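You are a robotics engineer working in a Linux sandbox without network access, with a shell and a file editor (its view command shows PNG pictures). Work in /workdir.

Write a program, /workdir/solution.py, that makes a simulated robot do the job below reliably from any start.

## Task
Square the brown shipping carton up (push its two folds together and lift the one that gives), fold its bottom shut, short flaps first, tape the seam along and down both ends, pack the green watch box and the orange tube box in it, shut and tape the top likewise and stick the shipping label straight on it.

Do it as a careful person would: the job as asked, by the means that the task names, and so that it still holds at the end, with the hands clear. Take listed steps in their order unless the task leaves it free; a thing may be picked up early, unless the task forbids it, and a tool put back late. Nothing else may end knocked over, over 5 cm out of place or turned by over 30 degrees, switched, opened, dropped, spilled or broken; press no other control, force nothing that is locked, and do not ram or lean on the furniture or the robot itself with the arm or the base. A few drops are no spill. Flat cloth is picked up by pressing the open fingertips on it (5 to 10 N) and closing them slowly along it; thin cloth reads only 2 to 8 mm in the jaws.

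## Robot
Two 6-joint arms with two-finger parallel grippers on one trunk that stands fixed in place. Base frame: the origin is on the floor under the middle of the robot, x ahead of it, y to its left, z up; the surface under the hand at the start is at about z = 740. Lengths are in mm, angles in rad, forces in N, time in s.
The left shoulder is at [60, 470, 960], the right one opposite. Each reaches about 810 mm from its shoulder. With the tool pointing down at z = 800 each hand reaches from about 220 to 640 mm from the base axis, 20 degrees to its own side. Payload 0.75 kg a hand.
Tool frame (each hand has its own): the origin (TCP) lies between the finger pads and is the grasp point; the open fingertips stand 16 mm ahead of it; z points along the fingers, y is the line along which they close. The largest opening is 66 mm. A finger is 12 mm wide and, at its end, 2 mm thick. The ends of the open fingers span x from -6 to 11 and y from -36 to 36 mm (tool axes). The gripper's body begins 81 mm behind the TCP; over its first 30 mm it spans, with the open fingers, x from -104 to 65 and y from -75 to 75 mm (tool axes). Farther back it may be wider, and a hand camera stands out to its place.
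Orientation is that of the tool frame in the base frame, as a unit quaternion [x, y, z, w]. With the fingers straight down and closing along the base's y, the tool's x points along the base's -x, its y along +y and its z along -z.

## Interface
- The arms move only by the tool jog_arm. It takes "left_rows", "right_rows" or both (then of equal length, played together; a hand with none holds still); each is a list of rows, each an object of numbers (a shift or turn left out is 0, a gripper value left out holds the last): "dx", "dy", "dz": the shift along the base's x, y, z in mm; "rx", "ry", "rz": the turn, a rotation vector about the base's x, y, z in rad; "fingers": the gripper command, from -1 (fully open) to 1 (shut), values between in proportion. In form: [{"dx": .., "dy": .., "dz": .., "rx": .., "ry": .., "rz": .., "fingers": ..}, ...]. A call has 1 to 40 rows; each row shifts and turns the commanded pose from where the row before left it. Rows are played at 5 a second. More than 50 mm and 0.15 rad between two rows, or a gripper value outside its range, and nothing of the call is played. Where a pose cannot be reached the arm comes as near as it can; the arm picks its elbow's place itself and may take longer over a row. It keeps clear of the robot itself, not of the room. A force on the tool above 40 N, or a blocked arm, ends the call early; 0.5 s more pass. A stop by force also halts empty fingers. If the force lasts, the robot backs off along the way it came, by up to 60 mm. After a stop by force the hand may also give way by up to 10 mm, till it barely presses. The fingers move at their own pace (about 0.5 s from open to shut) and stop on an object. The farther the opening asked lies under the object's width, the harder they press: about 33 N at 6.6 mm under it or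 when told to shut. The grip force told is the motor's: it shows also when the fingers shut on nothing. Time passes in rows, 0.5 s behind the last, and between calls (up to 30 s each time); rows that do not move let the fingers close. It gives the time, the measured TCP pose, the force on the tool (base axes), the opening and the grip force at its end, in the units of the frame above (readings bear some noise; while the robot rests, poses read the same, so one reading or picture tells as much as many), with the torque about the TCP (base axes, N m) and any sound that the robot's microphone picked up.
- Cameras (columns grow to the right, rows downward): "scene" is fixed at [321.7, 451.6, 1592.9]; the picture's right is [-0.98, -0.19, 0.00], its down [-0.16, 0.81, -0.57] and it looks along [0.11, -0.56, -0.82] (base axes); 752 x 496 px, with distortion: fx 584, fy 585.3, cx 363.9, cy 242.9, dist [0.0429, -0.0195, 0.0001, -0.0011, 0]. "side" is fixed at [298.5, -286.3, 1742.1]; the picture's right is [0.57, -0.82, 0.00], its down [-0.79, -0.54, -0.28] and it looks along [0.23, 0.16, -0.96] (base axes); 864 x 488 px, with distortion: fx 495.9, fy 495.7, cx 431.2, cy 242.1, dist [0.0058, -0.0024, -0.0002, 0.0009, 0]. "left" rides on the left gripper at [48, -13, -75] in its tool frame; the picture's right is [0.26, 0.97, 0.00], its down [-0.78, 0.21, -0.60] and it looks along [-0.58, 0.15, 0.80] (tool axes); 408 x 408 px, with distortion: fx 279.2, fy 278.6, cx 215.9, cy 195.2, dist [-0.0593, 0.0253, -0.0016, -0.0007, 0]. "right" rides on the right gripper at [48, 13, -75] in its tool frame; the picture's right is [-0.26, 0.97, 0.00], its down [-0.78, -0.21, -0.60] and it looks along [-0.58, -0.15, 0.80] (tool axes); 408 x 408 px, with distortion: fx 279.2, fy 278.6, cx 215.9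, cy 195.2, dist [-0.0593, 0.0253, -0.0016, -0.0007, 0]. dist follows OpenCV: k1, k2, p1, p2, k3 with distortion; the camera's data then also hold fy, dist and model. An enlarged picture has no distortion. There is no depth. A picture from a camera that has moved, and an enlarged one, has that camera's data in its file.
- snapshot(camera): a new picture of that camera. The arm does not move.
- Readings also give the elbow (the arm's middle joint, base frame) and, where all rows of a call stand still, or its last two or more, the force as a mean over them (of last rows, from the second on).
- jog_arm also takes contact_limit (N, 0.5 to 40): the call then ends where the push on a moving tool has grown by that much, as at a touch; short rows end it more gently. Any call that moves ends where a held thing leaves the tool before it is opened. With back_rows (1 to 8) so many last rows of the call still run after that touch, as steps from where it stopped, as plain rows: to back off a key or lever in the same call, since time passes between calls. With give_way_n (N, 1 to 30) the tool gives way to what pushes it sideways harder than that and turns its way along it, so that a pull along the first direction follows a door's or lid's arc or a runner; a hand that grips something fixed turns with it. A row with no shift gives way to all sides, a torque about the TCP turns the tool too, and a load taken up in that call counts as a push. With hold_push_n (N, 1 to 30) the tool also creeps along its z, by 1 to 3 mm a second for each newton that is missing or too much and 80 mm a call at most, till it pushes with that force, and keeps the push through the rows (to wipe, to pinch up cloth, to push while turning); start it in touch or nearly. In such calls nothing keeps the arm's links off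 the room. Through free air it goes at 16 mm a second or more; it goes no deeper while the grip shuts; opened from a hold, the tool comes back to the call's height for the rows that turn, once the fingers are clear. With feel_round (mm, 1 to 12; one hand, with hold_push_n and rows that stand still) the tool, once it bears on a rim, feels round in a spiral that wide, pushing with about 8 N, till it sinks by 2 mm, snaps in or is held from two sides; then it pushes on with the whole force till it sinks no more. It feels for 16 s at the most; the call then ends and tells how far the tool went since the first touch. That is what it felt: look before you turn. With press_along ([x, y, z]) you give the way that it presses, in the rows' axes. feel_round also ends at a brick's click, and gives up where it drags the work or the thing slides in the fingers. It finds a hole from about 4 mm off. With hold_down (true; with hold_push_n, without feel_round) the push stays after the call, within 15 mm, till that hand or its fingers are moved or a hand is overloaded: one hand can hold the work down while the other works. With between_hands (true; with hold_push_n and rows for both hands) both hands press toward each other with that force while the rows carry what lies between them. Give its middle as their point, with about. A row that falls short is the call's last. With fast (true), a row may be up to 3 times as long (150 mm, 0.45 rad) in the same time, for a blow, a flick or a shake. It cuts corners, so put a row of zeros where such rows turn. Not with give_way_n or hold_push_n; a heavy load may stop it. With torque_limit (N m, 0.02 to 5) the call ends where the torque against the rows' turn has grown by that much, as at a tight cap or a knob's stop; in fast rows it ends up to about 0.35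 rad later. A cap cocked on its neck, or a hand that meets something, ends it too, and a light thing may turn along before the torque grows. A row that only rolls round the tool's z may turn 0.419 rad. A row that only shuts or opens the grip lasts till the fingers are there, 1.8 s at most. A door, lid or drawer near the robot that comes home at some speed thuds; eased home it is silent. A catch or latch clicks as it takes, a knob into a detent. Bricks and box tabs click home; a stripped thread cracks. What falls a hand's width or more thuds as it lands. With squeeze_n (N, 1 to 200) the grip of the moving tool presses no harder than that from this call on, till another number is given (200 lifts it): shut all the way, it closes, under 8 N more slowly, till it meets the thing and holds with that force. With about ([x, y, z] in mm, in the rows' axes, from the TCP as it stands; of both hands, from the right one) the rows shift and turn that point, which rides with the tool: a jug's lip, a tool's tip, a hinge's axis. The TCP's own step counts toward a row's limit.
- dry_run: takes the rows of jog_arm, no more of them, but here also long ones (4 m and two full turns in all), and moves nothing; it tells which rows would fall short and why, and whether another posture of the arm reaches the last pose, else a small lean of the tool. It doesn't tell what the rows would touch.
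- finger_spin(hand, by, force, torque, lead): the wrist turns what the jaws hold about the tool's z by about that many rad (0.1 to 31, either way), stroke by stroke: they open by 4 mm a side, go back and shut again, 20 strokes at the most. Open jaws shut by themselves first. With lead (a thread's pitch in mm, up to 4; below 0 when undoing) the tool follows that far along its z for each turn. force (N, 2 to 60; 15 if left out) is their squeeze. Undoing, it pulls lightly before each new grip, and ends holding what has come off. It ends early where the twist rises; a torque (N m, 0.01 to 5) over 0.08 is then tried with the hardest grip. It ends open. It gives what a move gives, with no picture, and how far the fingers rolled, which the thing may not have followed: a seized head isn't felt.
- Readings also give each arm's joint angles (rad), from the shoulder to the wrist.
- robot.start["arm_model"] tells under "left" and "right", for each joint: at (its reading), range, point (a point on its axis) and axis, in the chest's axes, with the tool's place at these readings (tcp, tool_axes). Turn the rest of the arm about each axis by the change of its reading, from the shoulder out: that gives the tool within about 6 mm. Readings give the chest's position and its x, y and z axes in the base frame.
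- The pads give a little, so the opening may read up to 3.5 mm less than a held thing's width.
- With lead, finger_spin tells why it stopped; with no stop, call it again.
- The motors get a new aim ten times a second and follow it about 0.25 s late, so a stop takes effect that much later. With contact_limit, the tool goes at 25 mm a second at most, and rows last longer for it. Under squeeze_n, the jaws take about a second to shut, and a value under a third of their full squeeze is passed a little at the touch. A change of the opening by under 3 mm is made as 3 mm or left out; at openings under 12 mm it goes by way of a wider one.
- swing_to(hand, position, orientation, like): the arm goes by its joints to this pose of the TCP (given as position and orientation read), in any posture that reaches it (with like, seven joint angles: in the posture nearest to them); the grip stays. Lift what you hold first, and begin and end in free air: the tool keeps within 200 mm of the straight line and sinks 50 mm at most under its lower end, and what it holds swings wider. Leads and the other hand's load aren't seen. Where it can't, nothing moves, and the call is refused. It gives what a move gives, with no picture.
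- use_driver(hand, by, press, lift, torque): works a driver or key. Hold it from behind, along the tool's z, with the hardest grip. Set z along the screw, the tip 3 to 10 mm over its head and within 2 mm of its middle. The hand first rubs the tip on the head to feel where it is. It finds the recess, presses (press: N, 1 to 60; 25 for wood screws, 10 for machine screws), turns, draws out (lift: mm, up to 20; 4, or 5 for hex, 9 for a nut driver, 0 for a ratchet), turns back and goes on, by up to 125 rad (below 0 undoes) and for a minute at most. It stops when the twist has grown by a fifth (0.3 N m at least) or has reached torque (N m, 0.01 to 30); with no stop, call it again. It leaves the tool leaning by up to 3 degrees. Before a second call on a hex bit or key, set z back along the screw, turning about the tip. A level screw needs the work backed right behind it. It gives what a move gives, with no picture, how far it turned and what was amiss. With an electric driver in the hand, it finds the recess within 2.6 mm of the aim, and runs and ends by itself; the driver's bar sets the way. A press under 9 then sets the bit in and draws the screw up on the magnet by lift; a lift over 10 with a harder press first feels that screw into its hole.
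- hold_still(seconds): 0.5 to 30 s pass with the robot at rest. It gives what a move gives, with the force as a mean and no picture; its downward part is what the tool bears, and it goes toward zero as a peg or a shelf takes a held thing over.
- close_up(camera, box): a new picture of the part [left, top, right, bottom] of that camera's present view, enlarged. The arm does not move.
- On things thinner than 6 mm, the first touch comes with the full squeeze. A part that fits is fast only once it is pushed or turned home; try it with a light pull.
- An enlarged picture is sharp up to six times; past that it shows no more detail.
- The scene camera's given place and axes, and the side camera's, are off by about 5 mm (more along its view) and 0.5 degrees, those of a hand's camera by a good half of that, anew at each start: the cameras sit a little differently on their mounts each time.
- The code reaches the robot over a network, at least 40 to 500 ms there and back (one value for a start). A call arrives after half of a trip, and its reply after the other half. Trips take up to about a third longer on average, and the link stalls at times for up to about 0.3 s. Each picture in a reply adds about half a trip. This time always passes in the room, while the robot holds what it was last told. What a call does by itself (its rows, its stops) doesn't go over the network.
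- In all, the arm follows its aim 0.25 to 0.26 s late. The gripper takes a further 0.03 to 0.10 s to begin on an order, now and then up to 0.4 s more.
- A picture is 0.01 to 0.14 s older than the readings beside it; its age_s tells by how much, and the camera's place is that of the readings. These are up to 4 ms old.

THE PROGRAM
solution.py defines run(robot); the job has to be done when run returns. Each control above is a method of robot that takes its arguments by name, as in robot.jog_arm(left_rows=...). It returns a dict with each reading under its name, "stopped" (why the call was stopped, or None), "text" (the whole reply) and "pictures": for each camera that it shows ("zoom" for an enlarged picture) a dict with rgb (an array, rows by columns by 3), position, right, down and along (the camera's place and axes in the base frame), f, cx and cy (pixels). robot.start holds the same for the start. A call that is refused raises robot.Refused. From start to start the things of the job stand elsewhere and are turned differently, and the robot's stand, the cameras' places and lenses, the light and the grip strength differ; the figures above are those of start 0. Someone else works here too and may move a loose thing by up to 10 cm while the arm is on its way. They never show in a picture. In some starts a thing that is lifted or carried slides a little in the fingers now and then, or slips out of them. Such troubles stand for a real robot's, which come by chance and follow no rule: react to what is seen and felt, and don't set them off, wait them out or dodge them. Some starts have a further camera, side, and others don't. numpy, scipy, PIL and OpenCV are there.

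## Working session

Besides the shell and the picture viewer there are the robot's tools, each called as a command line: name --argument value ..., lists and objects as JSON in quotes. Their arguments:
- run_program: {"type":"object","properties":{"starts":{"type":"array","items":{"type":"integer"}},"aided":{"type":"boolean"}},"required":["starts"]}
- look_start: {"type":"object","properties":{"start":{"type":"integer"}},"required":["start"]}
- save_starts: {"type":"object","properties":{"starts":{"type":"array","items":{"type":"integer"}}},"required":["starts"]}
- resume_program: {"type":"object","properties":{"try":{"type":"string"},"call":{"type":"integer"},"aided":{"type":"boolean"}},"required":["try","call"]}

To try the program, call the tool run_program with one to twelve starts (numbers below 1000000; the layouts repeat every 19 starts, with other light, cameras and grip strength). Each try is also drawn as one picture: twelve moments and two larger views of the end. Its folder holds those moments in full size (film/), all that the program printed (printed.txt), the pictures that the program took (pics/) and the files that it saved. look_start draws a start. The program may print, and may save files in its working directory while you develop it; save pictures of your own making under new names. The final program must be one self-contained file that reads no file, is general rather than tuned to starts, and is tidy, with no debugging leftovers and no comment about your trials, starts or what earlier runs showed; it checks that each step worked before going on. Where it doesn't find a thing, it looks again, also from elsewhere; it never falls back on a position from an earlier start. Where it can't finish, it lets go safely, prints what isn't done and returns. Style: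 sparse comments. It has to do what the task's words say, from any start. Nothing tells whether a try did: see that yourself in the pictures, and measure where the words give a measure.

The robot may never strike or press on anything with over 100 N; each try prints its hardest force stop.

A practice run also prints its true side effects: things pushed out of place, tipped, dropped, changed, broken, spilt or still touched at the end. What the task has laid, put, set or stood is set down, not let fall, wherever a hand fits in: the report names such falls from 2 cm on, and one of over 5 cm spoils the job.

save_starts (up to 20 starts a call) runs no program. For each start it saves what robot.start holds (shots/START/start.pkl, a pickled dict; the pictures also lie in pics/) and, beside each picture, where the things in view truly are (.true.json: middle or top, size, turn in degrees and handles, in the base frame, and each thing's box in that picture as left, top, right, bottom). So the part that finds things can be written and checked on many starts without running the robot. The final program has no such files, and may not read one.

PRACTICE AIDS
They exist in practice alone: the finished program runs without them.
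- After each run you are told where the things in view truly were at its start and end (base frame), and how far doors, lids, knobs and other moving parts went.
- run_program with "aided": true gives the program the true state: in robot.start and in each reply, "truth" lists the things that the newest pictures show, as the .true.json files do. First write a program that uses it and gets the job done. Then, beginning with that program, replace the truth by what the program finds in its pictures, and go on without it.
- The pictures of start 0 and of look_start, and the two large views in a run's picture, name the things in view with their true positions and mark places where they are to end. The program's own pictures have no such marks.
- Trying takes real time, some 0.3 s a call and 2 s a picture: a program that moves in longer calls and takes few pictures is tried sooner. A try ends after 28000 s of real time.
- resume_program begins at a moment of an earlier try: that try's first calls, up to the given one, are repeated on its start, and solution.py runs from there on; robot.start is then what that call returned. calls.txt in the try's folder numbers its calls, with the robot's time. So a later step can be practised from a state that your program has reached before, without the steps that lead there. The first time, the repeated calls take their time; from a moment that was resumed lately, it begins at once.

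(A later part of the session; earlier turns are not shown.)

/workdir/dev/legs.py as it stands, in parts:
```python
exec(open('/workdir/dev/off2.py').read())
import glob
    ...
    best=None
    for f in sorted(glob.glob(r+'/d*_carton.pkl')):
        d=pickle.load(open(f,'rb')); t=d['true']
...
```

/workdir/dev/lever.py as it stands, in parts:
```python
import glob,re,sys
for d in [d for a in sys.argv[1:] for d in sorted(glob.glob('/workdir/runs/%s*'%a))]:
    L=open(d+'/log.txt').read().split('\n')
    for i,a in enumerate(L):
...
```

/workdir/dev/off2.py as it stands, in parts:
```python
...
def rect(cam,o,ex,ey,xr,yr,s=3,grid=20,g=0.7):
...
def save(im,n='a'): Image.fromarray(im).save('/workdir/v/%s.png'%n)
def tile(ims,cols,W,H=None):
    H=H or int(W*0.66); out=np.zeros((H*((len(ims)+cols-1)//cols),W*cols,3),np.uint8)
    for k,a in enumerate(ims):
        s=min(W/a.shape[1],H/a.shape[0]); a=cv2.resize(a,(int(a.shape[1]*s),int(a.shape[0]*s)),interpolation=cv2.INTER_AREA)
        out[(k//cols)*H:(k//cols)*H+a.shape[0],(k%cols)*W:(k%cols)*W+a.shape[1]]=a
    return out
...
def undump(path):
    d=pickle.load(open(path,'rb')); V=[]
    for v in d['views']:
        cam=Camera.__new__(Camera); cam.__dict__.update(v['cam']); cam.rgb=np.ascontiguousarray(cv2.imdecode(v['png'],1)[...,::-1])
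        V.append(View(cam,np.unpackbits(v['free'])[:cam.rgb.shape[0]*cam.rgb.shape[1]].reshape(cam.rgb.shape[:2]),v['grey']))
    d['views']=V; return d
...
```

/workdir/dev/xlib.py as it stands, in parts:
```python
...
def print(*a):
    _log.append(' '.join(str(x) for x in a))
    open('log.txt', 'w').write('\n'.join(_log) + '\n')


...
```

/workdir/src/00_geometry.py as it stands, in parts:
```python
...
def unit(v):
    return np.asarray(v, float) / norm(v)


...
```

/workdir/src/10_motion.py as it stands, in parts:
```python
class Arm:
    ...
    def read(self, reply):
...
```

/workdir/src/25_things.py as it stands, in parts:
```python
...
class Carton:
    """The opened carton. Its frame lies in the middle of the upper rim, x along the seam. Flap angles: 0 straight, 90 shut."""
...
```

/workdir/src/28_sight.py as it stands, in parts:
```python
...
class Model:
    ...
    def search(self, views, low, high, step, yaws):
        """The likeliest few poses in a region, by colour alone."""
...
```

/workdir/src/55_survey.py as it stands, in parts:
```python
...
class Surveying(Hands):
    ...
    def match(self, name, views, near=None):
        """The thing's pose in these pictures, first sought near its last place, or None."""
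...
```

View /workdir/v/b.png

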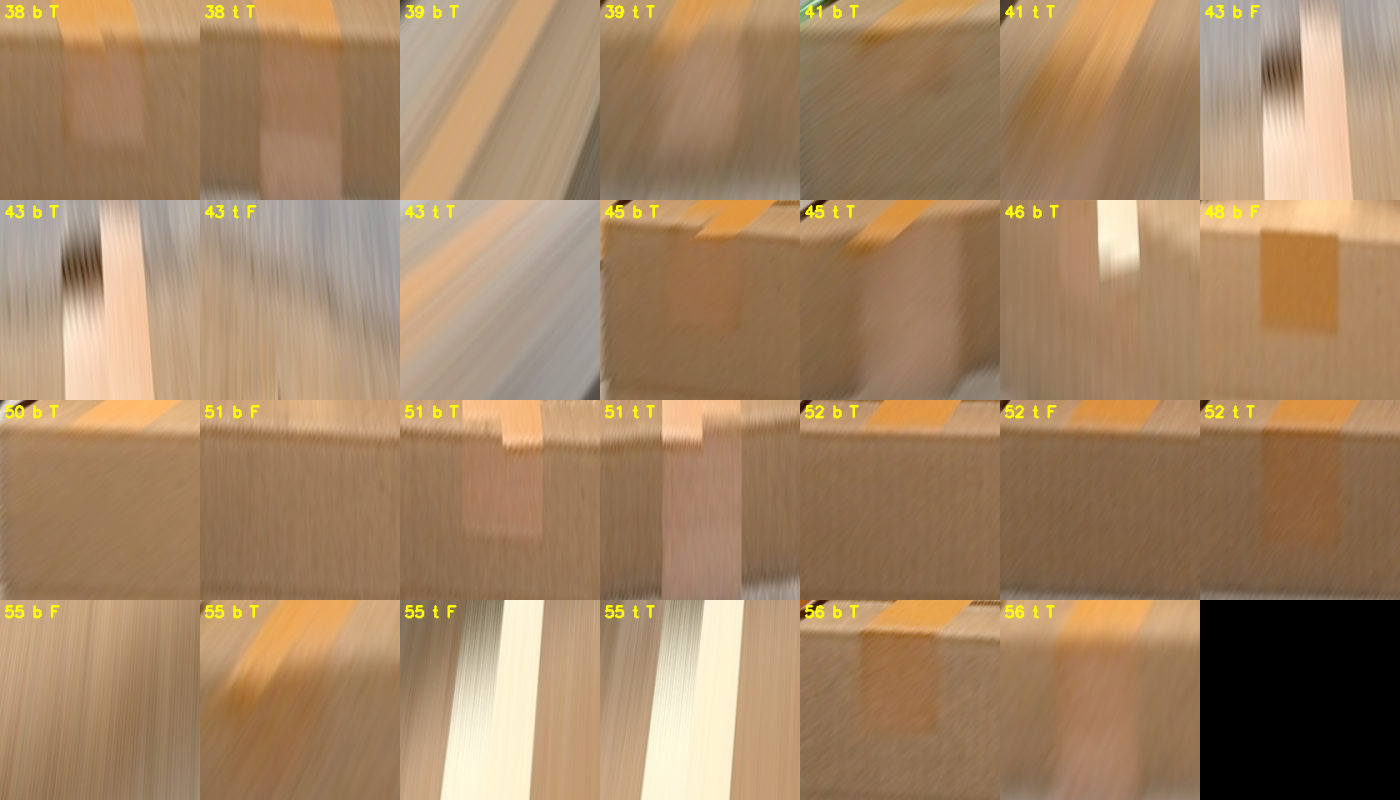

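View /workdir/v/a.png

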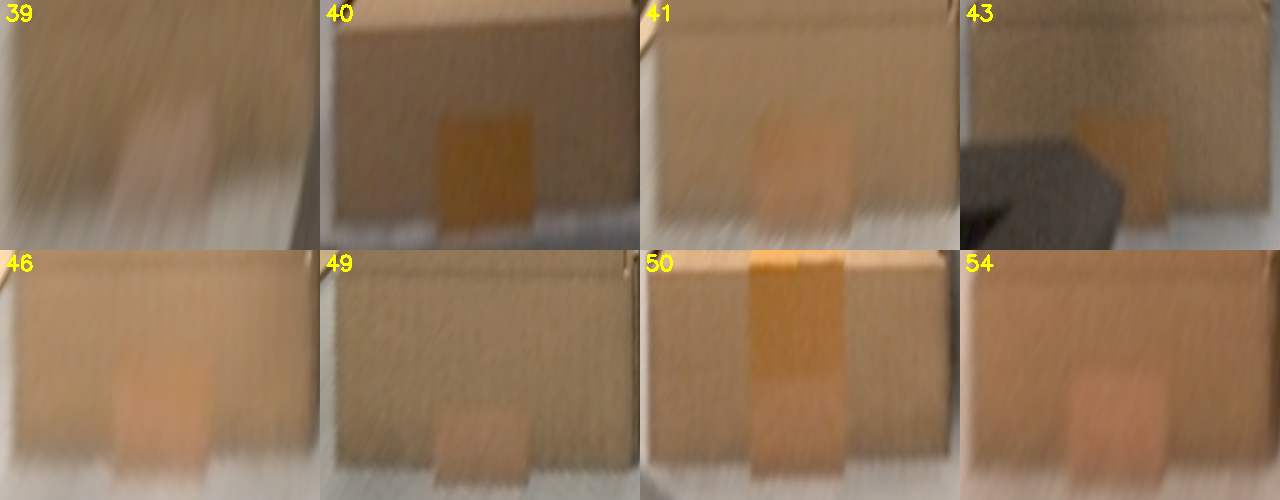

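```bash
cd /workdir; cat > dev/nearpic.py <<'E'
exec(open('/workdir/dev/off2.py').read())
import glob,re
ims=[]
for r in sorted(glob.glob('/workdir/runs/%s*'%sys.argv[1])):
    fs=sorted(glob.glob(r+'/d*_carton.pkl')); n=0
    for l in open(r+'/log.txt'):
        if re.match(r'  fit',l): n+=1
        if l.startswith('  TAPE ('):
            d=undump(fs[n-1]); box=Carton(**d['true'])
            for s in (-1,1):
                P=box.at(s*108.5,0,-30)
                v=max(d['views'],key=lambda v:unit(v.cam.pos-P)@(s*box.R[:,0]))
                if unit(v.cam.pos-P)@(s*box.R[:,0])<0.03: continue
                im=rect(v.cam,box.at(s*108.5,0,0),s*box.R[:,1],Z,(-60,60),(-100,20),s=2,grid=0)
                cv2.putText(im,r.split('start')[1]+' '+'tb'[int(box.p[2]>880)]+' '+'FT'['True' in l]+' '+'nf'[s>0],(5,20),0,0.6,(255,255,0),2); ims.append(im)
save(tile(ims,7,200,200))
E
python3 dev/nearpic.py 061
```

```text
(no output)
```

View /workdir/v/a.png

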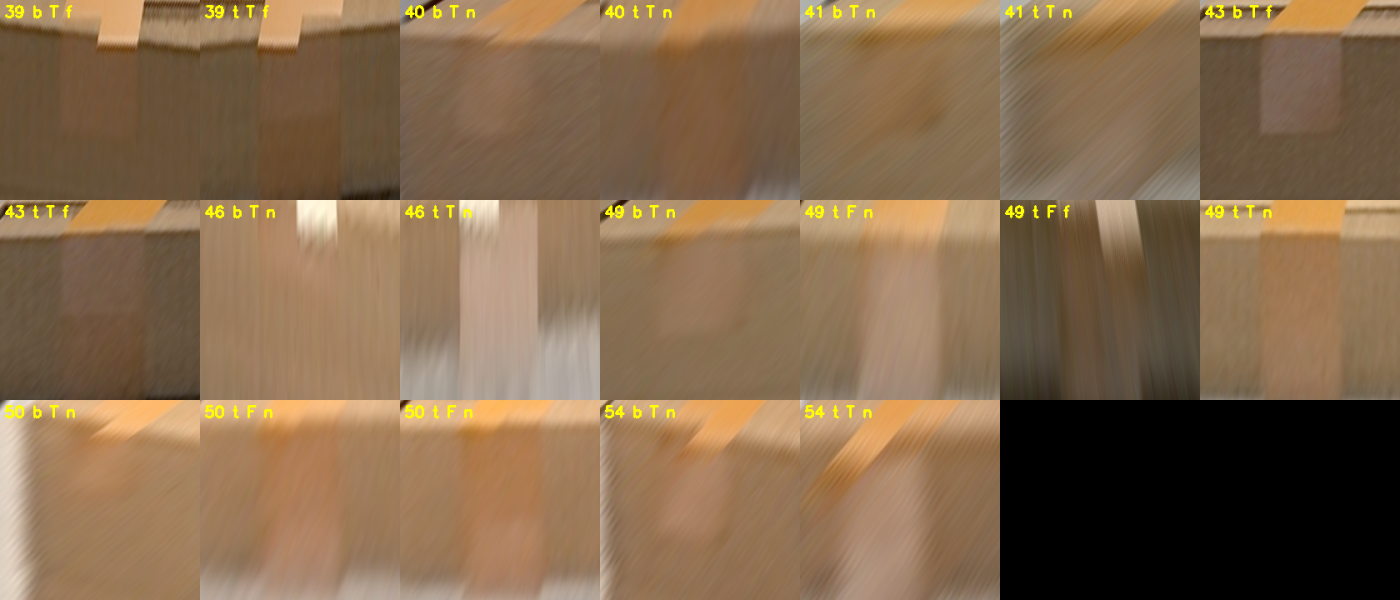

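```bash
cd /workdir; cat dev/strip.py; python3 dev/strip.py 061 '^-1\d\d' | cut -c1-230
```

```text
import glob,re,sys
for d in [d for a in sys.argv[1].split(',') for d in sorted(glob.glob('/workdir/runs/%s*'%a))]:
    L=open(d+'/log.txt').read().split('\n'); out=None
    for a,b in zip(L,L[1:]):
        if a.startswith('ready'): out=[]
        if out is None: continue
        if a.startswith('  NOTE heard'): out.append(''.join({'rip':'*','snap':'SNAP'}[w] for w in re.findall('rip|snap',a)))
        elif 'off in gun' in b and (re.match(r'-?\d',a) or a.startswith('after')):
            c=a.split(' t=')[0].split(); t=re.search(r'R \[(.*?)\]',a)[1].split(); r=re.search(r'roller \[(.*?)\]',b)[1].split(); T=re.search(r'T \[(.*?)\]',b)[1].split(); turn=re.search(r'turn \[(.*?)\]',b)[1].split()
            if re.search(sys.argv[2],' '.join(c)): out.append('%s,%s|y%s T%s a%.0f'%(t[0],t[2],r[1],T[1],float(turn[2])))
        if a.startswith(('taped','TROUBLE')): print(d.split('start')[1],'  '.join(out)); out=None
39 *  *  *  *  *  **  *  *  *  *  *  -102,-7|y0 T-1. a8  -127,-2|y-5 T0.3 a2  -127,-15|y0 T0.5 a2  *  -122,-17|y-5 T1.2 a-0  -122,-27|y-8 T1.2 a-0  *  -122,-39|y-7 T1.2 a-0  -122,-57|y-9 T1.3 a0  SNAP
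39 *  SNAP*  *  *  *  *  *  *  *  *  *  *  *  -101,3|y0 T-0.8 a5  *  -126,2|y-2 T0.4 a1  -128,-15|y4 T0.6 a2  *  -125,-18|y2 T1.4 a1  -125,-28|y-5 T1.3 a1  *  -125,-41|y-6 T1.3 a0  SNAP*  -125,-57|y-5 T1.3 a0  SNAP
40 *  *  *  *  *  *  *  *  *  *  -103,7|y-1 T-0.7 a3  -129,-4|y-8 T0.3 a1  -126,-12|y-2 T0.4 a1  *  -120,-17|y-6 T1. a0  -120,-27|y-8 T1.3 a-0  *  -120,-38|y-8 T1.2 a0  -120,-54|y-8 T1.2 a-0  SNAP
40 *SNAP*  *  *  *  *  *  *  *  *  *  *  -102,5|y3 T-0.5 a4  -104,3|y4 T-0.7 a4  -127,-4|y-5 T0.4 a2  -125,-15|y-1 T0.4 a2  *  -120,-17|y0 T1.2 a0  -120,-27|y0 T1.2 a0  *  -120,-40|y-3 T1.1 a0  SNAP*  -120,-56|y-4 T1.1 a0  SNAP
41 *  *  *  **  *  **  *  *  *  *  -103,6|y-1 T-0.7 a3  -129,-1|y-5 T0.4 a2  -126,-13|y0 T0.4 a2  *  -121,-15|y-2 T1.2 a2  *  -120,-27|y-4 T1.2 a1  -121,-39|y-4 T1.2 a1  *  -121,-56|y-4 T1. a1  SNAP
41 *  SNAP*  *  *  **  *  *  *  *  *  *  *  -102,6|y-3 T-0.8 a2  -128,-5|y-8 T0.4 a0  -125,-16|y-3 T0.4 a0  *  -113,-15|y-1 T1. a-3  -110,-27|y0 T1.1 a-4  *  -107,-38|y-1 T1.1 a-5  SNAP*  -103,-55|y-5 T1. a-7  -97,-58|y-9 T0.9 a-1
43 *  *  *  *  *  **  *  **  *  *  *  -102,-8|y-2 T-0.8 a8  *  -129,-3|y-8 T0.3 a3  -128,-16|y0 T0.6 a4  *  -121,-18|y-10 T1.2 a1  -121,-27|y-13 T1.3 a0  *  -121,-39|y-12 T1.3 a0  -121,-55|y-15 T1.3 a-0  SNAP
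43 *  SNAP*  *  *  *  *  *  *  *  -104,-2|y-1 T-0.7 a7  -105,-5|y2 T-0.7 a8  *  -129,0|y-3 T0.3 a-1  -127,-15|y0 T0.4 a-1  -109,-14|y-8 T0.8 a-8  -100,-15|y-17 T0.8 a-11  SNAP*  -93,-16|y-19 T0.9 a-13  *SNAP*SNAP  -88,-26|y-20 T1.
43 *  *  *  *  *  *  *  *  *  -103,-9|y-4 T-0.9 a9  *  -128,-2|y-8 T0.4 a3  -127,-16|y-2 T0.4 a3  *  -121,-19|y-7 T1.1 a-0  -122,-27|y-12 T1.1 a0  *  -122,-40|y-10 T1.1 a0  SNAP*  -122,-56|y-13 T1.2 a-0  SNAP
46 *  *  *  **  *  **  *  *  *  *  -98,0|y-2 T-1. a6  -127,-1|y-6 T0.3 a0  -124,-12|y-4 T0.4 a1  *  -111,-11|y-10 T0.9 a-3  -106,-24|y-17 T1. a-5  -103,-26|y-20 T1. a-6  -99,-36|y-23 T1. a-8  -97,-52|y-29 T1. a-8
46 *SNAP*  *  *  *  *  *  *  *  *  *  *  *  -99,9|y1 T-0.8 a3  -125,-1|y-4 T0.3 a2  -123,-14|y5 T0.4 a2  *  -121,-16|y5 T1.2 a1  -121,-25|y1 T1.4 a1  *  -121,-38|y-3 T1.2 a1  SNAP*  -121,-53|y-1 T1.2 a1  SNAP
49 *  *  *  **  *  *  *  *  *  *  -99,-6|y-1 T-1. a7  *  -126,-1|y-4 T0.3 a3  -129,-15|y6 T0.6 a3  *  -122,-17|y-5 T1.3 a0  -122,-25|y-9 T1.2 a0  *  -122,-38|y-6 T1.3 a0  -122,-53|y-5 T1.2 a0  SNAP
49 *  SNAP*  *  *  *  *  *  *  *  *  **  *  -101,7|y3 T-0.9 a3  -126,-1|y-2 T0.3 a-0  -125,-14|y4 T0.4 a0  *  -113,-13|y3 T0.9 a-3  *  -109,-24|y-1 T1. a-5  SNAP*  -107,-37|y-6 T1. a-6  *  -104,-53|y-8 T1. a-7  SNAP
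49 *  SNAP*  *  *  *  *  *  *  *  *  *  *  *  -104,6|y0 T-0.5 a4  -103,3|y1 T-0.7 a4  -127,-1|y-7 T0.3 a1  -127,-14|y-1 T0.4 a2  *  -121,-16|y-2 T1.2 a-0  -120,-26|y-11 T1.2 a-1  *  -119,-39|y-9 T1.2 a-0  SNAP*  -119,-54|y-12 T1.2
50 *  *  *  *  *  **  *  *  *  *  -102,6|y-11 T-0.7 a4  -129,-2|y-13 T0.3 a2  -125,-13|y-11 T0.4 a1  *  -119,-17|y-17 T1.1 a0  -109,-23|y-23 T0.7 a-5  -103,-26|y-20 T0.8 a-8  -100,-27|y-19 T1. a-8  -98,-39|y-20 T1.2 a-10  -97,-56|
50 *  SNAP*  *  *  *  *  *  *  *  *  -104,8|y-4 T-0.6 a2  -105,5|y1 T-0.7 a4  -127,-3|y-7 T0.3 a1  -124,-13|y-2 T0.4 a2  *  -112,-15|y-3 T0.9 a-4  -103,-14|y-6 T0.7 a-7  *  -98,-17|y-7 T0.9 a-9  SNAP*  -96,-29|y-3 T1.1 a-10  *  -9
50 *  SNAP*  *  *  *  *  *  *  *  *  *  -103,8|y0 T-0.7 a3  -104,6|y3 T-0.7 a3  -127,-3|y-10 T0.4 a0  -124,-13|y-3 T0.3 a0  *  -109,-13|y-8 T1. a-4  *  -101,-14|y-9 T0.8 a-8  -98,-16|y-11 T0.9 a-9  SNAP*  -94,-28|y-14 T1.1 a-10  *
50 *  *  *  *  *  *  *  *  *
50 *  SNAP*  *  *  *  *  **  *  *  *
50 *  SNAP*  *  *  *  *  *  *  *
50 *  *  *  *  *  *  *  *  *  *
54 *  *  *  *  *  **  *  *  *  *  *  -102,3|y-1 T-0.8 a4  -103,2|y1 T-0.7 a4  -129,-3|y-10 T0.3 a1  -126,-13|y-3 T0.4 a1  *  -119,-16|y-2 T1.2 a0  *  -119,-27|y-6 T1.2 a0  *  -119,-38|y-6 T1.2 a0  -119,-54|y-7 T1.1 a0  SNAP
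54 *  *  *  *  *  *  *  *  *  **  *  -103,-2|y-2 T-0.8 a6  -104,-3|y1 T-0.8 a7  -127,-2|y-5 T0.4 a2  -127,-15|y3 T0.5 a2  *  -124,-17|y-1 T1.3 a0  -124,-28|y-4 T1.4 a-0  *  -124,-40|y-5 T1.3 a0  SNAP*  -124,-56|y-6 T1.3 a-0  SNAP
55 *  *  *  *  *  *  *  **  *  *  -106,3|y5 T-0.7 a4  -130,-4|y-9 T0.3 a-1  -128,-14|y-1 T0.4 a-1  -108,-13|y-12 T0.7 a-6  -98,-15|y-16 T0.8 a-10  -90,-16|y-20 T0.8 a-13  SNAP  -84,-25|y-21 T1. a-15  -83,-36|y-23 T1. a-15  -84,-46
```

```bash
cd /workdir; awk '/^== 11/{f=1} f' runs/061_start50/log.txt | cut -c1-175 | head -130
```

```text
== 11 fold the long flaps of the top and tape them t=869 calls 543 cpu 58
  choose left push room 20.0 (0, -1) [ 0.57  0.62  1.83  1.96  1.04 -0.87]
  choose right push room 20.0 (0, 1) [ 0.11  0.58  2.03  1.49  1.35 -1.  ]
  fit? views 2 clear 0.49 shown 1.2 err [1 1 0] 0 skew 1 [-2  0  1  0]
fold -32 -36 t=887 L [-11 108  41] [ 0  1 -3] R [  20 -108   40] [ 0  0 -3] op 0.0 0.0 [401 -97 848] yaw 0 tilt 0 skew -1 [ 90 -32  91 -36] [90 90 90 90]
fold -21 -25 t=888 L [-9 98 45] [ 1  1 -3] R [  21 -102   44] [ 0 -1 -4] op 0.0 0.0 [401 -97 848] yaw 0 tilt 0 skew -1 [ 90 -21  91 -28] [90 90 90 90]
fold -11 -15 t=890 L [-7 91 46] [-1  2  0] R [ 20 -93  48] [ 1 -3 -4] op 0.0 0.0 [401 -98 848] yaw 1 tilt 0 skew -1 [ 90 -12  91 -17] [90 90 90 90]
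fold -1 -5 t=891 L [-6 81 52] [-3  5  1] R [ 21 -82  49] [ 2 -2 -3] op 0.0 0.0 [400 -99 848] yaw 1 tilt 0 skew -1 [90  1 91 -5] [90 90 90 90]
fold 8 4   t=892 L [-8 71 53] [-4  5  0] R [ 21 -72  52] [-3 -3  1] op 0.0 0.0 [400 -99 848] yaw 1 tilt 0 skew -1 [90 12 91  6] [90 90 90 90]
fold 18 14 t=893 L [-6 62 51] [-4  6  3] R [ 21 -61  52] [-2 -4  2] op 0.0 0.0 [400 -99 848] yaw 1 tilt 0 skew -1 [90 22 91 18] [90 90 90 90]
fold 28 24 t=894 L [-6 55 47] [-5  8  1] R [ 22 -55  48] [-2 -4  2] op 0.0 0.0 [400 -99 848] yaw 1 tilt 0 skew -1 [90 31 91 26] [90 90 90 90]
fold 38 34 t=896 L [-6 47 42] [-4  8  3] R [ 22 -47  43] [-4 -6  4] op 0.0 0.0 [400 -99 848] yaw 1 tilt 0 skew -1 [90 41 91 36] [90 90 90 90]
fold 45 45 t=897 L [-6 43 38] [-5  8  4] R [ 22 -40  38] [-5 -6  5] op 0.0 0.0 [400 -99 848] yaw 1 tilt 0 skew -1 [90 46 91 46] [90 90 90 90]
fold 56 56 t=898 L [-6 37 31] [-5  8  5] R [ 23 -34  30] [-4 -6  5] op 0.0 0.0 [ 401 -100  848] yaw 1 tilt 0 skew -1 [90 57 91 57] [90 90 90 90]
fold 67 67 t=899 L [-6 32 22] [-5  9  5] R [ 22 -28  19] [-4 -6  5] op 0.0 0.0 [ 402 -100  848] yaw 1 tilt 0 skew -1 [90 69 91 71] [90 90 90 90]
fold 78 78 t=900 L [-5 28 13] [-3  7  7] R [ 23 -24  11] [-4 -5  6] op 0.0 0.0 [ 402 -100  848] yaw 1 tilt 0 skew -1 [90 80 91 82] [90 90 90 90]
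fold 90 90 t=901 L [-5 25  4] [-4  4  7] R [ 25 -21   3] [-3 -3  7] op 0.0 0.0 [ 402 -100  848] yaw 1 tilt 0 skew -1 [90 89 91 90] [90 90 90 90]
folded     t=902 L [-4 24  4] [-3  4  5] R [ 25 -21   3] [-2 -3 12] op 0.0 0.0 [ 402 -100  848] yaw 1 tilt 0 skew -1 [90 90 91 90] [90 90 90 90]
palm       t=906 L [  2 -15   3] [-3  6 13] R [ 25 -21   3] [-1 -3 11] op 0.0 0.0 [ 402 -100  848] yaw 2 tilt 0 skew -1 [92 87 91 90] [90 90 90 90]
  fit  views 3 clear 0.43 shown 2.3 err [0 1 0] -1 skew 1 [-2  3 -2  0]
seen       t=910 L [  2 -15   3] [-3  6 13] R [-104 -128  156] [3 1 0] op 0.0 66.0 [ 402 -100  848] yaw 2 tilt 0 skew -1 [92 87 92 90] [90 90 90 90]
  match gun     [ 497 -510]   -1 views 4 clear 0.63 shown 3.1 like 0.98 err [-3  1] -0
  match gun     [ 498 -510]   -2 views 4 clear 0.60 shown 2.3 like 0.98 err [-2  1] -2
gun        t=935 L [  2 -15   3] [ 0  4 14] op 0.0 21.8 [ 402 -100  848] yaw 2 tilt 0 skew -1 [92 87 92 90] [90 90 90 90]
      roller [ 217 -463  101] off in gun [ 1  0 -5] turn [-0.1  0.4  0.4] T [-0.1  0.4 -0. ]
ready      t=944 L [  2 -16   3] [-3  2 16] R [145  -1 -63] [ 4  2 -4] op 0.0 21.8 [ 402 -100  848] yaw 2 tilt 0 skew -1 [92 87 92 90] [90 90 90 90]
      roller [141   1 -61] off in gun [-2 -3 -2] turn [-0.1  0.3 -0.4] T [-0.   0.2  0.1]
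  NOTE heard: rip
116 -52 80 t=947 L [  2 -16   3] [-4  2 18] R [117  -3 -59] [10  2 -5] op 0.0 21.8 [ 402 -100  848] yaw 2 tilt 0 skew -1 [92 87 92 90] [90 90 90 90]
      roller [120  -1 -58] off in gun [-1  3 -2] turn [-0.1  0.4  1.8] T [-0.  -0.6  0. ]
  NOTE heard: snap, rip
116 -36 80 t=948 L [  2 -16   3] [-3  2 17] R [116  -2 -39] [ 6  1 -7] op 0.0 22.0 [ 402 -100  848] yaw 2 tilt 0 skew -1 [92 87 92 90] [90 90 90 90]
      roller [120   0 -37] off in gun [-1  4 -2] turn [-0.1  0.5  2. ] T [ 0.1 -0.8 -0.1]
116 -20 80 t=950 L [  2 -16   3] [-3  3 18] R [115  -2 -22] [ 6  1 -7] op 0.0 22.0 [ 402 -100  848] yaw 2 tilt 0 skew -1 [92 87 92 90] [90 90 90 90]
      roller [122   2 -20] off in gun [ 0  8 -4] turn [-0.2  1.1  2.9] T [ 0.1 -0.8 -0.1]
  NOTE heard: rip
116 -5 80  t=951 L [  2 -16   3] [-3  3 18] R [113  -3  -6] [ 6  0 -8] op 0.0 22.0 [ 402 -100  848] yaw 2 tilt 0 skew -1 [92 87 92 90] [90 90 90 90]
      roller [119  -1  -4] off in gun [ 0  6 -2] turn [-0.1  0.4  2.6] T [ 0.1 -0.8 -0.1]
116 6 80   t=952 L [  2 -16   3] [-3  1 17] R [90 16 16] [-5 -3 -3] op 0.0 21.8 [ 402 -100  848] yaw 2 tilt 0 skew -1 [92 87 92 90] [90 90 90 90]
      roller [91 15 17] off in gun [-1  1  1] turn [ 0.  -0.3  1. ] T [-0.   0.1 -0.1]
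115 16 79  t=954 L [  2 -16   3] [-3  1 16] R [90  7 15] [ 5  4 -2] op 0.0 21.6 [ 402 -100  848] yaw 2 tilt 0 skew -1 [92 88 92 90] [90 90 90 90]
      roller [91  7 16] off in gun [-1  0  0] turn [ 0.  -0.3  0.9] T [0.  0.2 0. ]
  NOTE heard: rip
104 11 75  t=955 L [  2 -16   3] [-2  0 17] R [90 -6 12] [5 2 4] op 0.0 21.6 [ 402 -100  848] yaw 2 tilt 0 skew -1 [92 90 92 90] [90 90 90 90]
      roller [91 -7 14] off in gun [-1  1  0] turn [ 0.  -0.1  0.9] T [0.1 0.  0.1]
  NOTE heard: rip
70 11 69   t=958 L [  2 -16   3] [-2  2 18] R [66 -8 12] [5 2 3] op 0.0 21.6 [ 402 -100  848] yaw 2 tilt 0 skew -1 [92 90 92 90] [90 90 90 90]
      roller [65 -8 13] off in gun [-1  0  0] turn [-0.   0.1  0.7] T [ 0.1 -0.2  0.1]
aside      t=962 L [12 48  3] [ 2  0 19] R [65 -7 12] [4 2 3] op 0.0 21.6 [ 402 -100  848] yaw 2 tilt 0 skew -1 [92 90 92 90] [90 90 90 90]
      roller [64 -8 13] off in gun [-1  0  0] turn [-0.   0.1  0.7] T [ 0.  -0.2  0.1]
  NOTE heard: rip
38 11 67   t=964 L [12 48  3] [ 2  0 18] R [34 -1 12] [4 2 2] op 0.0 21.6 [ 402 -100  848] yaw 2 tilt 0 skew -1 [92 90 92 90] [90 90 90 90]
      roller [33 -2 13] off in gun [-1 -1  1] turn [ 0.  -0.   0.4] T [ 0.  -0.2  0. ]
  NOTE heard: rip
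6 11 66    t=966 L [12 48  3] [ 3  0 18] R [ 3 -1 12] [3 2 2] op 0.0 21.6 [ 402 -100  848] yaw 2 tilt 0 skew -1 [92 90 92 90] [90 90 90 90]
      roller [ 0 -3 13] off in gun [-2 -2  2] turn [-0.   0.1  0.2] T [ 0.1 -0.2  0.1]
  NOTE heard: rip
-26 11 64  t=968 L [12 48  3] [ 2  0 17] R [-31   2  12] [3 2 3] op 0.0 21.6 [ 402 -100  848] yaw 2 tilt 0 skew -1 [92 90 92 90] [90 90 90 90]
      roller [-30  -1  14] off in gun [-1  1  3] turn [ 0. -0.  1.] T [-0.  -0.3  0.1]
  NOTE heard: rip
-58 11 62  t=971 L [12 48  3] [ 0  0 16] R [-61   1  12] [3 2 2] op 0.0 21.6 [ 402 -100  848] yaw 2 tilt 0 skew -1 [92 90 92 90] [90 90 90 90]
      roller [-62  -3  13] off in gun [-1  0  3] turn [ 0.  -0.1  0.9] T [ 0.  -0.3  0.1]
  NOTE heard: rip
-90 11 61  t=973 L [12 48  3] [ 2 -1 16] R [-94   3  12] [4 3 2] op 0.0 21.6 [ 402 -100  848] yaw 2 tilt 0 skew -1 [92 90 92 90] [90 90 90 90]
      roller [-94  -1  13] off in gun [-1  0  4] turn [-0.   0.1  0.9] T [ 0.  -0.3  0.1]
after      t=974 L [12 48  3] [ 1 -1 18] R [-97   6  11] [1 2 1] op 0.0 21.6 [ 402 -100  848] yaw 2 tilt 0 skew -1 [92 90 92 90] [90 90 90 90]
      roller [-98   1  13] off in gun [-2  1  5] turn [ 0.  -0.2  1.2] T [ 0.1 -0.3  0.1]
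-100 11 28 t=977 L [12 48  3] [ 2  0 18] R [-104   -1    8] [1 1 3] op 0.0 21.8 [ 402 -100  848] yaw 2 tilt 0 skew -1 [92 90 92 90] [90 90 90 90]
      roller [-102   -4   13] off in gun [-1  5  3] turn [-0.1  0.5  2.4] T [ 0.  -0.6  0.1]
-100 11 28 t=978 L [12 48  3] [ 1 -1 17] R [-105    4    5] [ 0 -1  5] op 0.0 22.0 [ 402 -100  848] yaw 2 tilt 0 skew -1 [92 90 92 90] [90 90 90 90]
      roller [-100    1   15] off in gun [ 0 11  4] turn [-0.   0.2  4. ] T [-0.1 -0.7 -0.1]
-121 11 28 t=980 L [12 48  3] [ 2  1 18] R [-127   -6   -3] [ 0  0 -7] op 0.0 21.6 [ 402 -100  848] yaw 2 tilt 0 skew -1 [92 90 92 90] [90 90 90 90]
      roller [-127   -7   -1] off in gun [0 2 1] turn [-0.2  1.2  1.2] T [-0.   0.3  0.1]
-121 -6 28 t=981 L [12 48  3] [ 1 -1 18] R [-124    0  -13] [ 0 -3 -3] op 0.0 21.6 [ 402 -100  848] yaw 2 tilt 0 skew -1 [92 90 92 90] [90 90 90 90]
      roller [-123   -2  -11] off in gun [0 2 2] turn [-0.2  1.   1.5] T [-0.1  0.4 -0. ]
  NOTE heard: rip
-116 -12 28 t=982 L [12 48  3] [ 2 -1 18] R [-112    3  -15] [-4 -1 -2] op 0.0 22.4 [ 402 -100  848] yaw 2 tilt 0 skew -1 [92 90 92 90] [90 90 90 90]
      roller [-122   -3  -27] off in gun [ -3 -15   6] turn [-0.   0.  -3.7] T [0.1 0.9 0.2]
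-116 -12 28 t=983 L [12 48  3] [ 2  0 18] R [-103   -1  -14] [-5  1 -3] op 0.0 23.0 [ 402 -100  848] yaw 2 tilt 0 skew -1 [92 90 92 90] [90 90 90 90]
      roller [-122   -6  -36] off in gun [ -6 -28   6] turn [ 0.  -0.  -7.3] T [ 0.1  0.7 -0.1]
  NOTE heard: rip
-116 -12 28 t=984 L [12 48  3] [ 2  0 17] R [-98   1 -17] [-5 -2 -3] op 0.0 23.6 [ 402 -100  848] yaw 2 tilt 0 skew -1 [92 90 92 90] [90 90 90 90]
      roller [-122   -7  -43] off in gun [ -8 -34   9] turn [ 0.2 -0.9 -9.1] T [ 0.1  0.9 -0.1]
  NOTE heard: snap, rip
-116 -24 28 t=986 L [12 48  3] [ 1 -1 16] R [-96   7 -29] [-6  0 -1] op 0.0 23.8 [ 402 -100  848] yaw 2 tilt 0 skew -1 [92 90 92 90] [90 90 90 90]
      roller [-121   -3  -57] off in gun [ -9 -36  12] turn [  0.3  -1.7 -10. ] T [-0.1  1.1  0. ]
  NOTE heard: rip
-116 -36 28 t=987 L [12 48  3] [ 2 -1 18] R [-94   2 -40] [-6  0 -1] op 0.0 24.0 [ 402 -100  848] yaw 2 tilt 0 skew -1 [92 90 92 90] [90 90 90 90]
      roller [-122   -9  -69] off in gun [-10 -39  12] turn [  0.4  -1.9 -10.6] T [-0.1  1.2  0. ]
-116 -52 28 t=988 L [12 48  3] [ 1 -1 17] R [-93   2 -56] [-6  0 -1] op 0.0 24.2 [ 402 -100  848] yaw 2 tilt 0 skew -1 [92 90 92 90] [90 90 90 90]
      roller [-124  -11  -87] off in gun [-11 -42  15] turn [  0.5  -2.6 -11.6] T [-0.1  1.1 -0. ]
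near leg   t=988 L [12 48  3] [ 1 -1 17] R [-93   2 -56] [-6  0 -1] op 0.0 24.2 [ 402 -100  848] yaw 2 tilt 0 skew -1 [92 90 92 90] [90 90 90 90]
      roller [-124  -11  -87] off in gun [-11 -42  15] turn [  0.5  -2.6 -11.6] T [-0.1  1.1 -0. ]
  NOTE heard: snap
taped      t=992 L [12 48  3] [ 1  0 18] R [-149    5   42] [ 1  2 -6] op 0.0 23.0 [ 402 -100  848] yaw 2 tilt 0 skew -1 [92 90 92 90] [90 90 90 90]
      roller [-167   -2   19] off in gun [ -5 -29   8] turn [ 0.1 -0.3 -7.5] T [0.  0.3 0.1]
gun down   t=1001 L [12 48  3] [ 2 -4 16] op 0.0 22.6 [ 402 -100  848] yaw 2 tilt 0 skew -1 [92 90 92 90] [90 90 90 90]
  fit  views 3 clear 0.35 shown 3.0 err [1 1 0] 0 skew 1 [-2  0 -2  0]
seen       t=1019 R [   3 -124  114] [ 0  0 -2] op 0.0 66.0 [ 401 -100  848] yaw 2 tilt 0 skew -1 [92 90 92 90] [90 90 90 90]
  TAPE (False,)
  choose left push room 20.0 (0, -1) [ 0.8   0.72  1.38  1.33  0.66 -0.04]
  choose right push room 20.0 (0, 1) [ 0.49  0.44  1.81  1.07  0.84 -0.32]
  fit? views 2 clear 0.34 shown 1.4 err [1 1 0] -0 skew 1 [-2  0 -2  0]
fold 90 90 t=1032 L [-8 20 11] [0 1 1] R [ 23 -21   3] [-2 -1  2] op 0.0 0.0 [ 401 -100  848] yaw 2 tilt 0 skew -1 [92 90 92 90] [90 90 90 90]
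fold 90 90 t=1033 L [-8 20 11] [1 0 2] R [ 23 -21   3] [-1 -1  3] op 0.0 0.0 [ 401 -100  848] yaw 2 tilt 0 skew -1 [92 90 92 90] [90 90 90 90]
fold 90 90 t=1034 L [-8 20 10] [ 1 -1  1] R [ 23 -21   3] [-1 -1  2] op 0.0 0.0 [ 401 -100  848] yaw 2 tilt 0 skew -1 [92 90 92 90] [90 90 90 90]
fold 90 90 t=1034 L [-8 20 10] [ 0 -1  2] R [ 23 -21   3] [-2 -1  3] op 0.0 0.0 [ 401 -100  848] yaw 2 tilt 0 skew -1 [92 90 92 90] [90 90 90 90]
fold 90 90 t=1035 L [-8 20 10] [0 0 2] R [ 23 -21   3] [-2 -1  2] op 0.0 0.0 [ 401 -100  848] yaw 2 tilt 0 skew -1 [92 90 92 90] [90 90 90 90]
fold 90 90 t=1036 L [-8 20  9] [ 1 -1  2] R [ 23 -21   3] [-1 -2  2] op 0.0 0.0 [ 401 -100  848] yaw 2 tilt 0 skew -1 [92 90 92 90] [90 90 90 90]
fold 90 90 t=1037 L [-8 21  9] [0 0 2] R [ 23 -21   3] [-1 -1  3] op 0.0 0.0 [ 401 -100  848] yaw 2 tilt 0 skew -1 [92 90 92 90] [90 90 90 90]
fold 90 90 t=1038 L [-8 21  9] [0 1 2] R [ 23 -21   3] [-2 -1  2] op 0.0 0.0 [ 401 -100  848] yaw 2 tilt 0 skew -1 [92 90 92 90] [90 90 90 90]
fold 90 90 t=1039 L [-8 21  9] [0 1 0] R [ 23 -21   3] [-1 -1  3] op 0.0 0.0 [ 401 -100  848] yaw 2 tilt 0 skew -1 [92 90 92 90] [90 90 90 90]
fold 90 90 t=1040 L [-8 21  9] [0 0 1] R [ 23 -21   3] [-1  0  3] op 0.0 0.0 [ 401 -100  848] yaw 2 tilt 0 skew -1 [92 90 92 90] [90 90 90 90]
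fold 90 90 t=1041 L [-8 21  9] [0 0 2] R [ 23 -21   3] [-1 -2  3] op 0.0 0.0 [ 401 -100  848] yaw 2 tilt 0 skew -1 [92 90 92 90] [90 90 90 90]
fold 90 90 t=1042 L [-8 21  8] [0 0 2] R [ 23 -21   3] [-1 -2  3] op 0.0 0.0 [ 401 -100  848] yaw 2 tilt 0 skew -1 [92 90 92 90] [90 90 90 90]
fold 90 90 t=1043 L [-8 21  8] [0 0 2] R [ 23 -21   3] [-2 -1  4] op 0.0 0.0 [ 401 -100  848] yaw 2 tilt 0 skew -1 [91 90 92 90] [90 90 90 90]
folded     t=1044 L [-8 22  4] [ 1 -1  2] R [ 24 -20   3] [1 2 9] op 0.0 0.0 [ 401 -100  848] yaw 2 tilt 0 skew -1 [91 90 92 90] [90 90 90 90]
palm       t=1048 L [ -1 -23   3] [-4  6 12] R [ 24 -21   3] [ 2  1 10] op 0.0 0.0 [ 401 -100  848] yaw 2 tilt 0 skew -1 [91 90 92 90] [90 90 90 90]
  fit  views 3 clear 0.34 shown 2.5 err [1 0 0] 0 skew 1 [-1  0 -2  0]
seen       t=1056 L [ -1 -23   3] [-3  5 11] R [ 76 -94 181] [ 0  1 -2] op 0.0 65.6 [ 401 -100  848] yaw 2 tilt 0 skew -1 [91 90 92 90] [90 90 90 90]
  match gun     [ 494 -508]   -1 views 4 clear 0.63 shown 3.1 like 0.95 err [-3  2] -1
  match gun     [ 495 -508]   -1 views 4 clear 0.62 shown 2.3 like 0.99 err [-2  2] -1
gun        t=1087 L [ -1 -23   3] [-1  4 11] op 0.0 21.6 [ 401 -100  848] yaw 2 tilt 0 skew -1 [91 90 91 90] [90 90 90 90]
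      roller [ 215 -458  103] off in gun [ 3  4 -4] turn [ 0.  -0.1  1.7] T [-0.1  0.3 -0. ]
ready      t=1098 L [ -1 -24   3] [-5  3 17] R [143   2 -65] [ 6  2 -5] op 0.0 21.6 [ 401 -100  848] yaw 2 tilt 0 skew -1 [91 90 91 90] [90 90 90 90]
      roller [144   3 -64] off in gun [-1  1 -1] turn [-0.   0.2  1.1] T [0.1 0.2 0. ]
  NOTE heard: rip
116 -52 80 t=1100 L [ -1 -24   3] [-4  4 19] R [115  -2 -58] [11  3 -5] op 0.0 21.8 [ 401 -100  848] yaw 2 tilt 0 skew -1 [91 90 91 90] [90 90 90 90]
      roller [120   2 -58] off in gun [ 0  6 -4] turn [-0.2  1.   2.4] T [ 0.  -0.6  0. ]
  NOTE heard: snap, rip
```

```bash
cd /workdir; cat > dev/grips.py <<'E'
import glob,re,sys
for d in [d for a in sys.argv[1].split(',') for d in sorted(glob.glob('/workdir/runs/%s*'%a))]:
    L=open(d+'/log.txt').read().split('\n'); out=None
    for a,b in zip(L,L[1:]):
        g=lambda k:' '.join(re.search(k+r' \[(.*?)\]',b)[1].split())
        if a.startswith('  match gun'): m=a.split('err')[-1]
        if 'off in gun' not in b: continue
        op=re.search(r'op \S+ (\S+)',a)[1]
        if a.startswith('gun  '): out=['%s gun err%s off[%s] turn[%s] op %s'%(d.split('start')[1],m,g('in gun'),g('turn'),op)]
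        elif out is None: continue
        elif a.startswith('ready'): out.append('| ready off[%s] turn[%s]'%(g('in gun'),g('turn')))
        elif re.match(r'-1\d\d -6 ',a): pre='| corner off[%s] turn[%s] op %s'%(g('in gun'),g('turn'),op)
        elif a.startswith('near leg'): print(*out,pre,'| leg off[%s] turn[%s] op %s T[%s]'%(g('in gun'),g('turn'),op,g('T'))); out=None
E
python3 dev/grips.py 061 | cut -c1-250; grep -h "grip_force" -r runs/061_start4[46]/calls.txt | head -3; grep -n -A14 -m1 "^-1.. -6 " runs/061_start46/log.txt | cut -c1-170
```

```text
39 gun err [1 1] 0 off[1 -1 2] turn[0.2 -1.1 0.1] op 21.7 | ready off[-1 -4 4] turn[0.2 -1. -1.] | corner off[4 6 1] turn[-0.1 0.6 2.2] op 21.7 | leg off[3 -3 10] turn[0.3 -1.6 0.1] op 21.7 T[-0.1 1.3 -0.]
39 gun err [-2  0] -0 off[2 -2 4] turn[0.3 -1.5 -0.2] op 21.7 | ready off[3 -2 -2] turn[-0. 0.2 -0.5] | corner off[7 4 -5] turn[-0.3 1.7 1.8] op 21.7 | leg off[5 -1 3] turn[0.1 -0.3 0.3] op 21.7 T[-0.2 1.3 -0.1]
40 gun err [3 0] 0 off[-2 0 1] turn[0. -0.1 0.] op 21.6 | ready off[-1 -1 3] turn[0.2 -1.1 0.2] | corner off[1 2 -2] turn[0. -0.2 0.9] op 21.6 | leg off[0 -2 3] turn[0.3 -1.7 -0.] op 21.6 T[-0.1 1.2 0.1]
40 gun err [3 0] 0 off[-3 1 3] turn[0.1 -0.6 0.3] op 21.6 | ready off[-2 -1 3] turn[0.2 -1.2 -0.] | corner off[1 4 -4] turn[-0.1 0.3 1.6] op 21.6 | leg off[0 -2 0] turn[0.1 -0.8 0.3] op 21.6 T[-0.1 1.1 0.]
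41 gun err [2 0] 1 off[-2 -1 1] turn[0.1 -0.4 -0.1] op 21.6 | ready off[-2 0 1] turn[-0. 0.2 0.6] | corner off[0 5 -1] turn[-0.1 0.5 1.8] op 21.6 | leg off[-1 3 4] turn[0.1 -0.7 1.2] op 21.6 T[0.1 1. -0.]
41 gun err [2 0] -0 off[-2 -1 -3] turn[-0.1 0.4 -0.1] op 21.6 | ready off[-3 -1 0] turn[-0. 0.1 0.1] | corner off[-1 2 -1] turn[-0. 0.1 0.5] op 21.6 | leg off[-10 -37 9] turn[0.5 -2.7 -10.7] op 24.2 T[0.1 1. -0.1]
43 gun err [5 1] -0 off[-3 -5 7] turn[0.3 -1.8 -0.9] op 21.6 | ready off[-1 -4 9] turn[0.3 -1.8 -0.4] | corner off[3 10 -2] turn[-0.2 1.2 3.5] op 21.9 | leg off[2 -5 11] turn[0.4 -2.2 -0.2] op 21.6 T[-0.1 1.3 0.1]
43 gun err [4 1] 0 off[-4 -3 5] turn[0.2 -1.3 -0.6] op 21.6 | ready off[5 0 -12] turn[-0.5 2.7 0.4] | corner off[7 -5 -2] turn[0.2 -0.9 -0.8] op 21.9 | leg off[-12 -57 25] turn[1.7 -9.4 -15.7] op 26.7 T[-0.3 0.6 -0.]
43 gun err [4 1] 1 off[-3 -3 6] turn[0.3 -1.4 -0.5] op 21.6 | ready off[0 -2 8] turn[0.3 -1.6 -0.3] | corner off[4 8 0] turn[-0.1 0.6 3.] op 21.9 | leg off[2 -5 13] turn[0.5 -2.8 -0.4] op 21.6 T[-0.1 1.2 0.]
46 gun err [-5  3] -6 off[1 2 -6] turn[-0.2 1.1 -0.1] op 21.8 | ready off[-1 -3 -8] turn[-0.2 1.2 -0.6] | corner off[0 -2 3] turn[0.2 -1. 0.6] op 21.8 | leg off[-12 -31 30] turn[1.7 -9.3 -8.3] op 24.0 T[-0. 1. -0.]
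46 gun err [-3  3] -5 off[-1 3 -4] turn[-0.1 0.6 -0.] op 21.8 | ready off[-2 -3 -7] turn[-0.2 0.9 -0.5] | corner off[1 2 -5] turn[-0.4 2. 1.6] op 21.8 | leg off[0 -1 1] turn[-0.1 0.6 0.6] op 21.8 T[-0. 1.2 0.1]
49 gun err [2 0] 0 off[1 3 8] turn[0.4 -2.2 0.8] op 21.6 | ready off[1 -1 6] turn[0.2 -1.1 0.1] | corner off[4 8 -4] turn[-0.4 2.5 2.9] op 21.6 | leg off[3 -3 8] turn[0.1 -0.8 0.1] op 21.3 T[-0. 1.2 0.1]
49 gun err [ 3 -1] 1 off[-2 -3 3] turn[0.2 -1.2 -0.8] op 21.6 | ready off[2 -4 -6] turn[-0.2 1.1 -0.8] | corner off[1 0 -4] turn[-0.1 0.8 0.3] op 21.6 | leg off[-6 -24 8] turn[0.6 -3.1 -6.9] op 23.4 T[0. 1. -0.]
49 gun err [1 0] 0 off[-1 1 6] turn[0.3 -1.8 0.3] op 21.6 | ready off[1 0 5] turn[0.2 -1.2 0.4] | corner off[2 4 5] turn[0.1 -0.5 1.6] op 21.6 | leg off[1 -4 12] turn[0.5 -2.5 -0.4] op 21.6 T[-0.1 1.2 0.1]
50 gun err [-2  1] -1 off[1 -1 3] turn[0.3 -1.6 0.2] op 21.6 | ready off[-3 -3 4] turn[0.2 -1. -0.3] | corner off[1 2 9] turn[0.1 -0.7 1.3] op 21.6 | leg off[-7 -36 20] turn[0.6 -3.6 -9.4] op 23.4 T[-0.1 1.2 0.]
50 gun err [-2  1] -2 off[1 0 -5] turn[-0.1 0.4 0.4] op 21.8 | ready off[-2 -3 -2] turn[-0.1 0.3 -0.4] | corner off[0 2 2] turn[-0.2 1. 1.5] op 21.6 | leg off[-11 -42 15] turn[0.5 -2.6 -11.6] op 24.2 T[-0.1 1.1 -0.]
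50 gun err [-2  2] -1 off[3 4 -4] turn[0. -0.1 1.7] op 21.6 | ready off[-1 1 -1] turn[-0. 0.2 1.1] | corner off[0 -2 2] turn[-0.2 0.8 0.1] op 21.6 | leg off[-13 -44 20] turn[0.9 -4.8 -12.2] op 24.4 T[-0. 1.1 -0.]
54 gun err [-2  1] -2 off[2 4 -2] turn[-0. 0.1 1.6] op 21.6 | ready off[0 4 -3] turn[-0.1 0.5 1.7] | corner off[-1 2 1] turn[-0.1 0.4 1.] op 21.6 | leg off[-1 -1 5] turn[0.1 -0.6 0.1] op 21.6 T[-0. 1.1 0.1]
54 gun err [-2  0] -0 off[4 0 3] turn[0.2 -1. 0.5] op 21.6 | ready off[1 -3 3] turn[0.1 -0.6 -0.4] | corner off[5 5 -2] turn[-0.3 1.4 1.7] op 21.6 | leg off[4 -3 7] turn[0.1 -0.7 -0.] op 21.8 T[0. 1.3 0.1]
55 gun err [-1 -1] 0 off[3 0 4] turn[0.3 -1.5 0.3] op 21.8 | ready off[0 -2 -11] turn[-0.4 2.2 -0.4] | corner off[0 -4 2] turn[0.1 -0.6 -0.8] op 21.8 | leg off[-17 -52 28] turn[1.6 -9. -15.] op 26.4 T[0.1 0.5 -0.2]
205:-121 -6 28 t=582 L [11 47  3] [ 1  0 18] R [-124   -1  -12] [ 0  0 -2] op 0.0 21.8 [ 371 -138  922] yaw 2 tilt 0 skew 1 [93 90 94 90] [0 0 0 1]
206-      roller [-125   -4  -14] off in gun [ 0 -2  3] turn [ 0.2 -1.   0.6] T [-0.   0.4  0.1]
207-  NOTE heard: rip
208--116 -12 28 t=583 L [11 47  3] [ 3  0 16] R [-111    2  -11] [-6  1 -1] op 0.0 22.6 [ 371 -138  922] yaw 2 tilt 0 skew 1 [93 90 94 90] [0 0 0 1]
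209-      roller [-122  -10  -23] off in gun [ -3 -15  12] turn [ 0.6 -3.5 -3.3] T [ 0.1  0.9 -0.1]
210--116 -24 28 t=584 L [11 47  3] [ 2 -1 18] R [-106   -2  -24] [-5 -1 -3] op 0.0 23.2 [ 371 -138  922] yaw 2 tilt 0 skew 1 [93 90 94 90] [0 0 0 1]
211-      roller [-122  -17  -40] off in gun [ -7 -21  15] turn [ 0.9 -4.8 -5.2] T [0.1 1.  0.2]
212--116 -24 28 t=585 L [11 47  3] [ 2  0 18] R [-103   -2  -26] [-6 -2 -2] op 0.0 23.6 [ 371 -138  922] yaw 2 tilt 0 skew 1 [93 90 94 90] [0 0 0 1]
213-      roller [-122  -20  -45] off in gun [ -8 -26  19] turn [ 1.1 -5.8 -6.4] T [ 0.1  1.  -0.1]
214--116 -36 28 t=586 L [11 47  3] [ 2  0 18] R [-99   2 -36] [-6 -2 -1] op 0.0 23.8 [ 371 -138  922] yaw 2 tilt 0 skew 1 [93 90 94 90] [0 0 0 1]
215-      roller [-124  -23  -58] off in gun [-11 -31  26] turn [ 1.5 -8.2 -7.9] T [ 0.   1.  -0.1]
216--116 -52 28 t=588 L [11 47  3] [ 2  0 18] R [-97   0 -52] [-6  0  0] op 0.0 24.0 [ 371 -138  922] yaw 2 tilt 0 skew 1 [93 90 94 90] [0 0 0 1]
217-      roller [-124  -29  -75] off in gun [-12 -31  30] turn [ 1.7 -9.3 -8.3] T [-0.  1. -0.]
218-near leg   t=588 L [11 47  3] [ 2  0 18] R [-97   0 -52] [-6  0  0] op 0.0 24.0 [ 371 -138  922] yaw 2 tilt 0 skew 1 [93 90 94 90] [0 0 0 1]
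219-      roller [-124  -29  -75] off in gun [-12 -31  30] turn [ 1.7 -9.3 -8.3] T [-0.  1. -0.]
```

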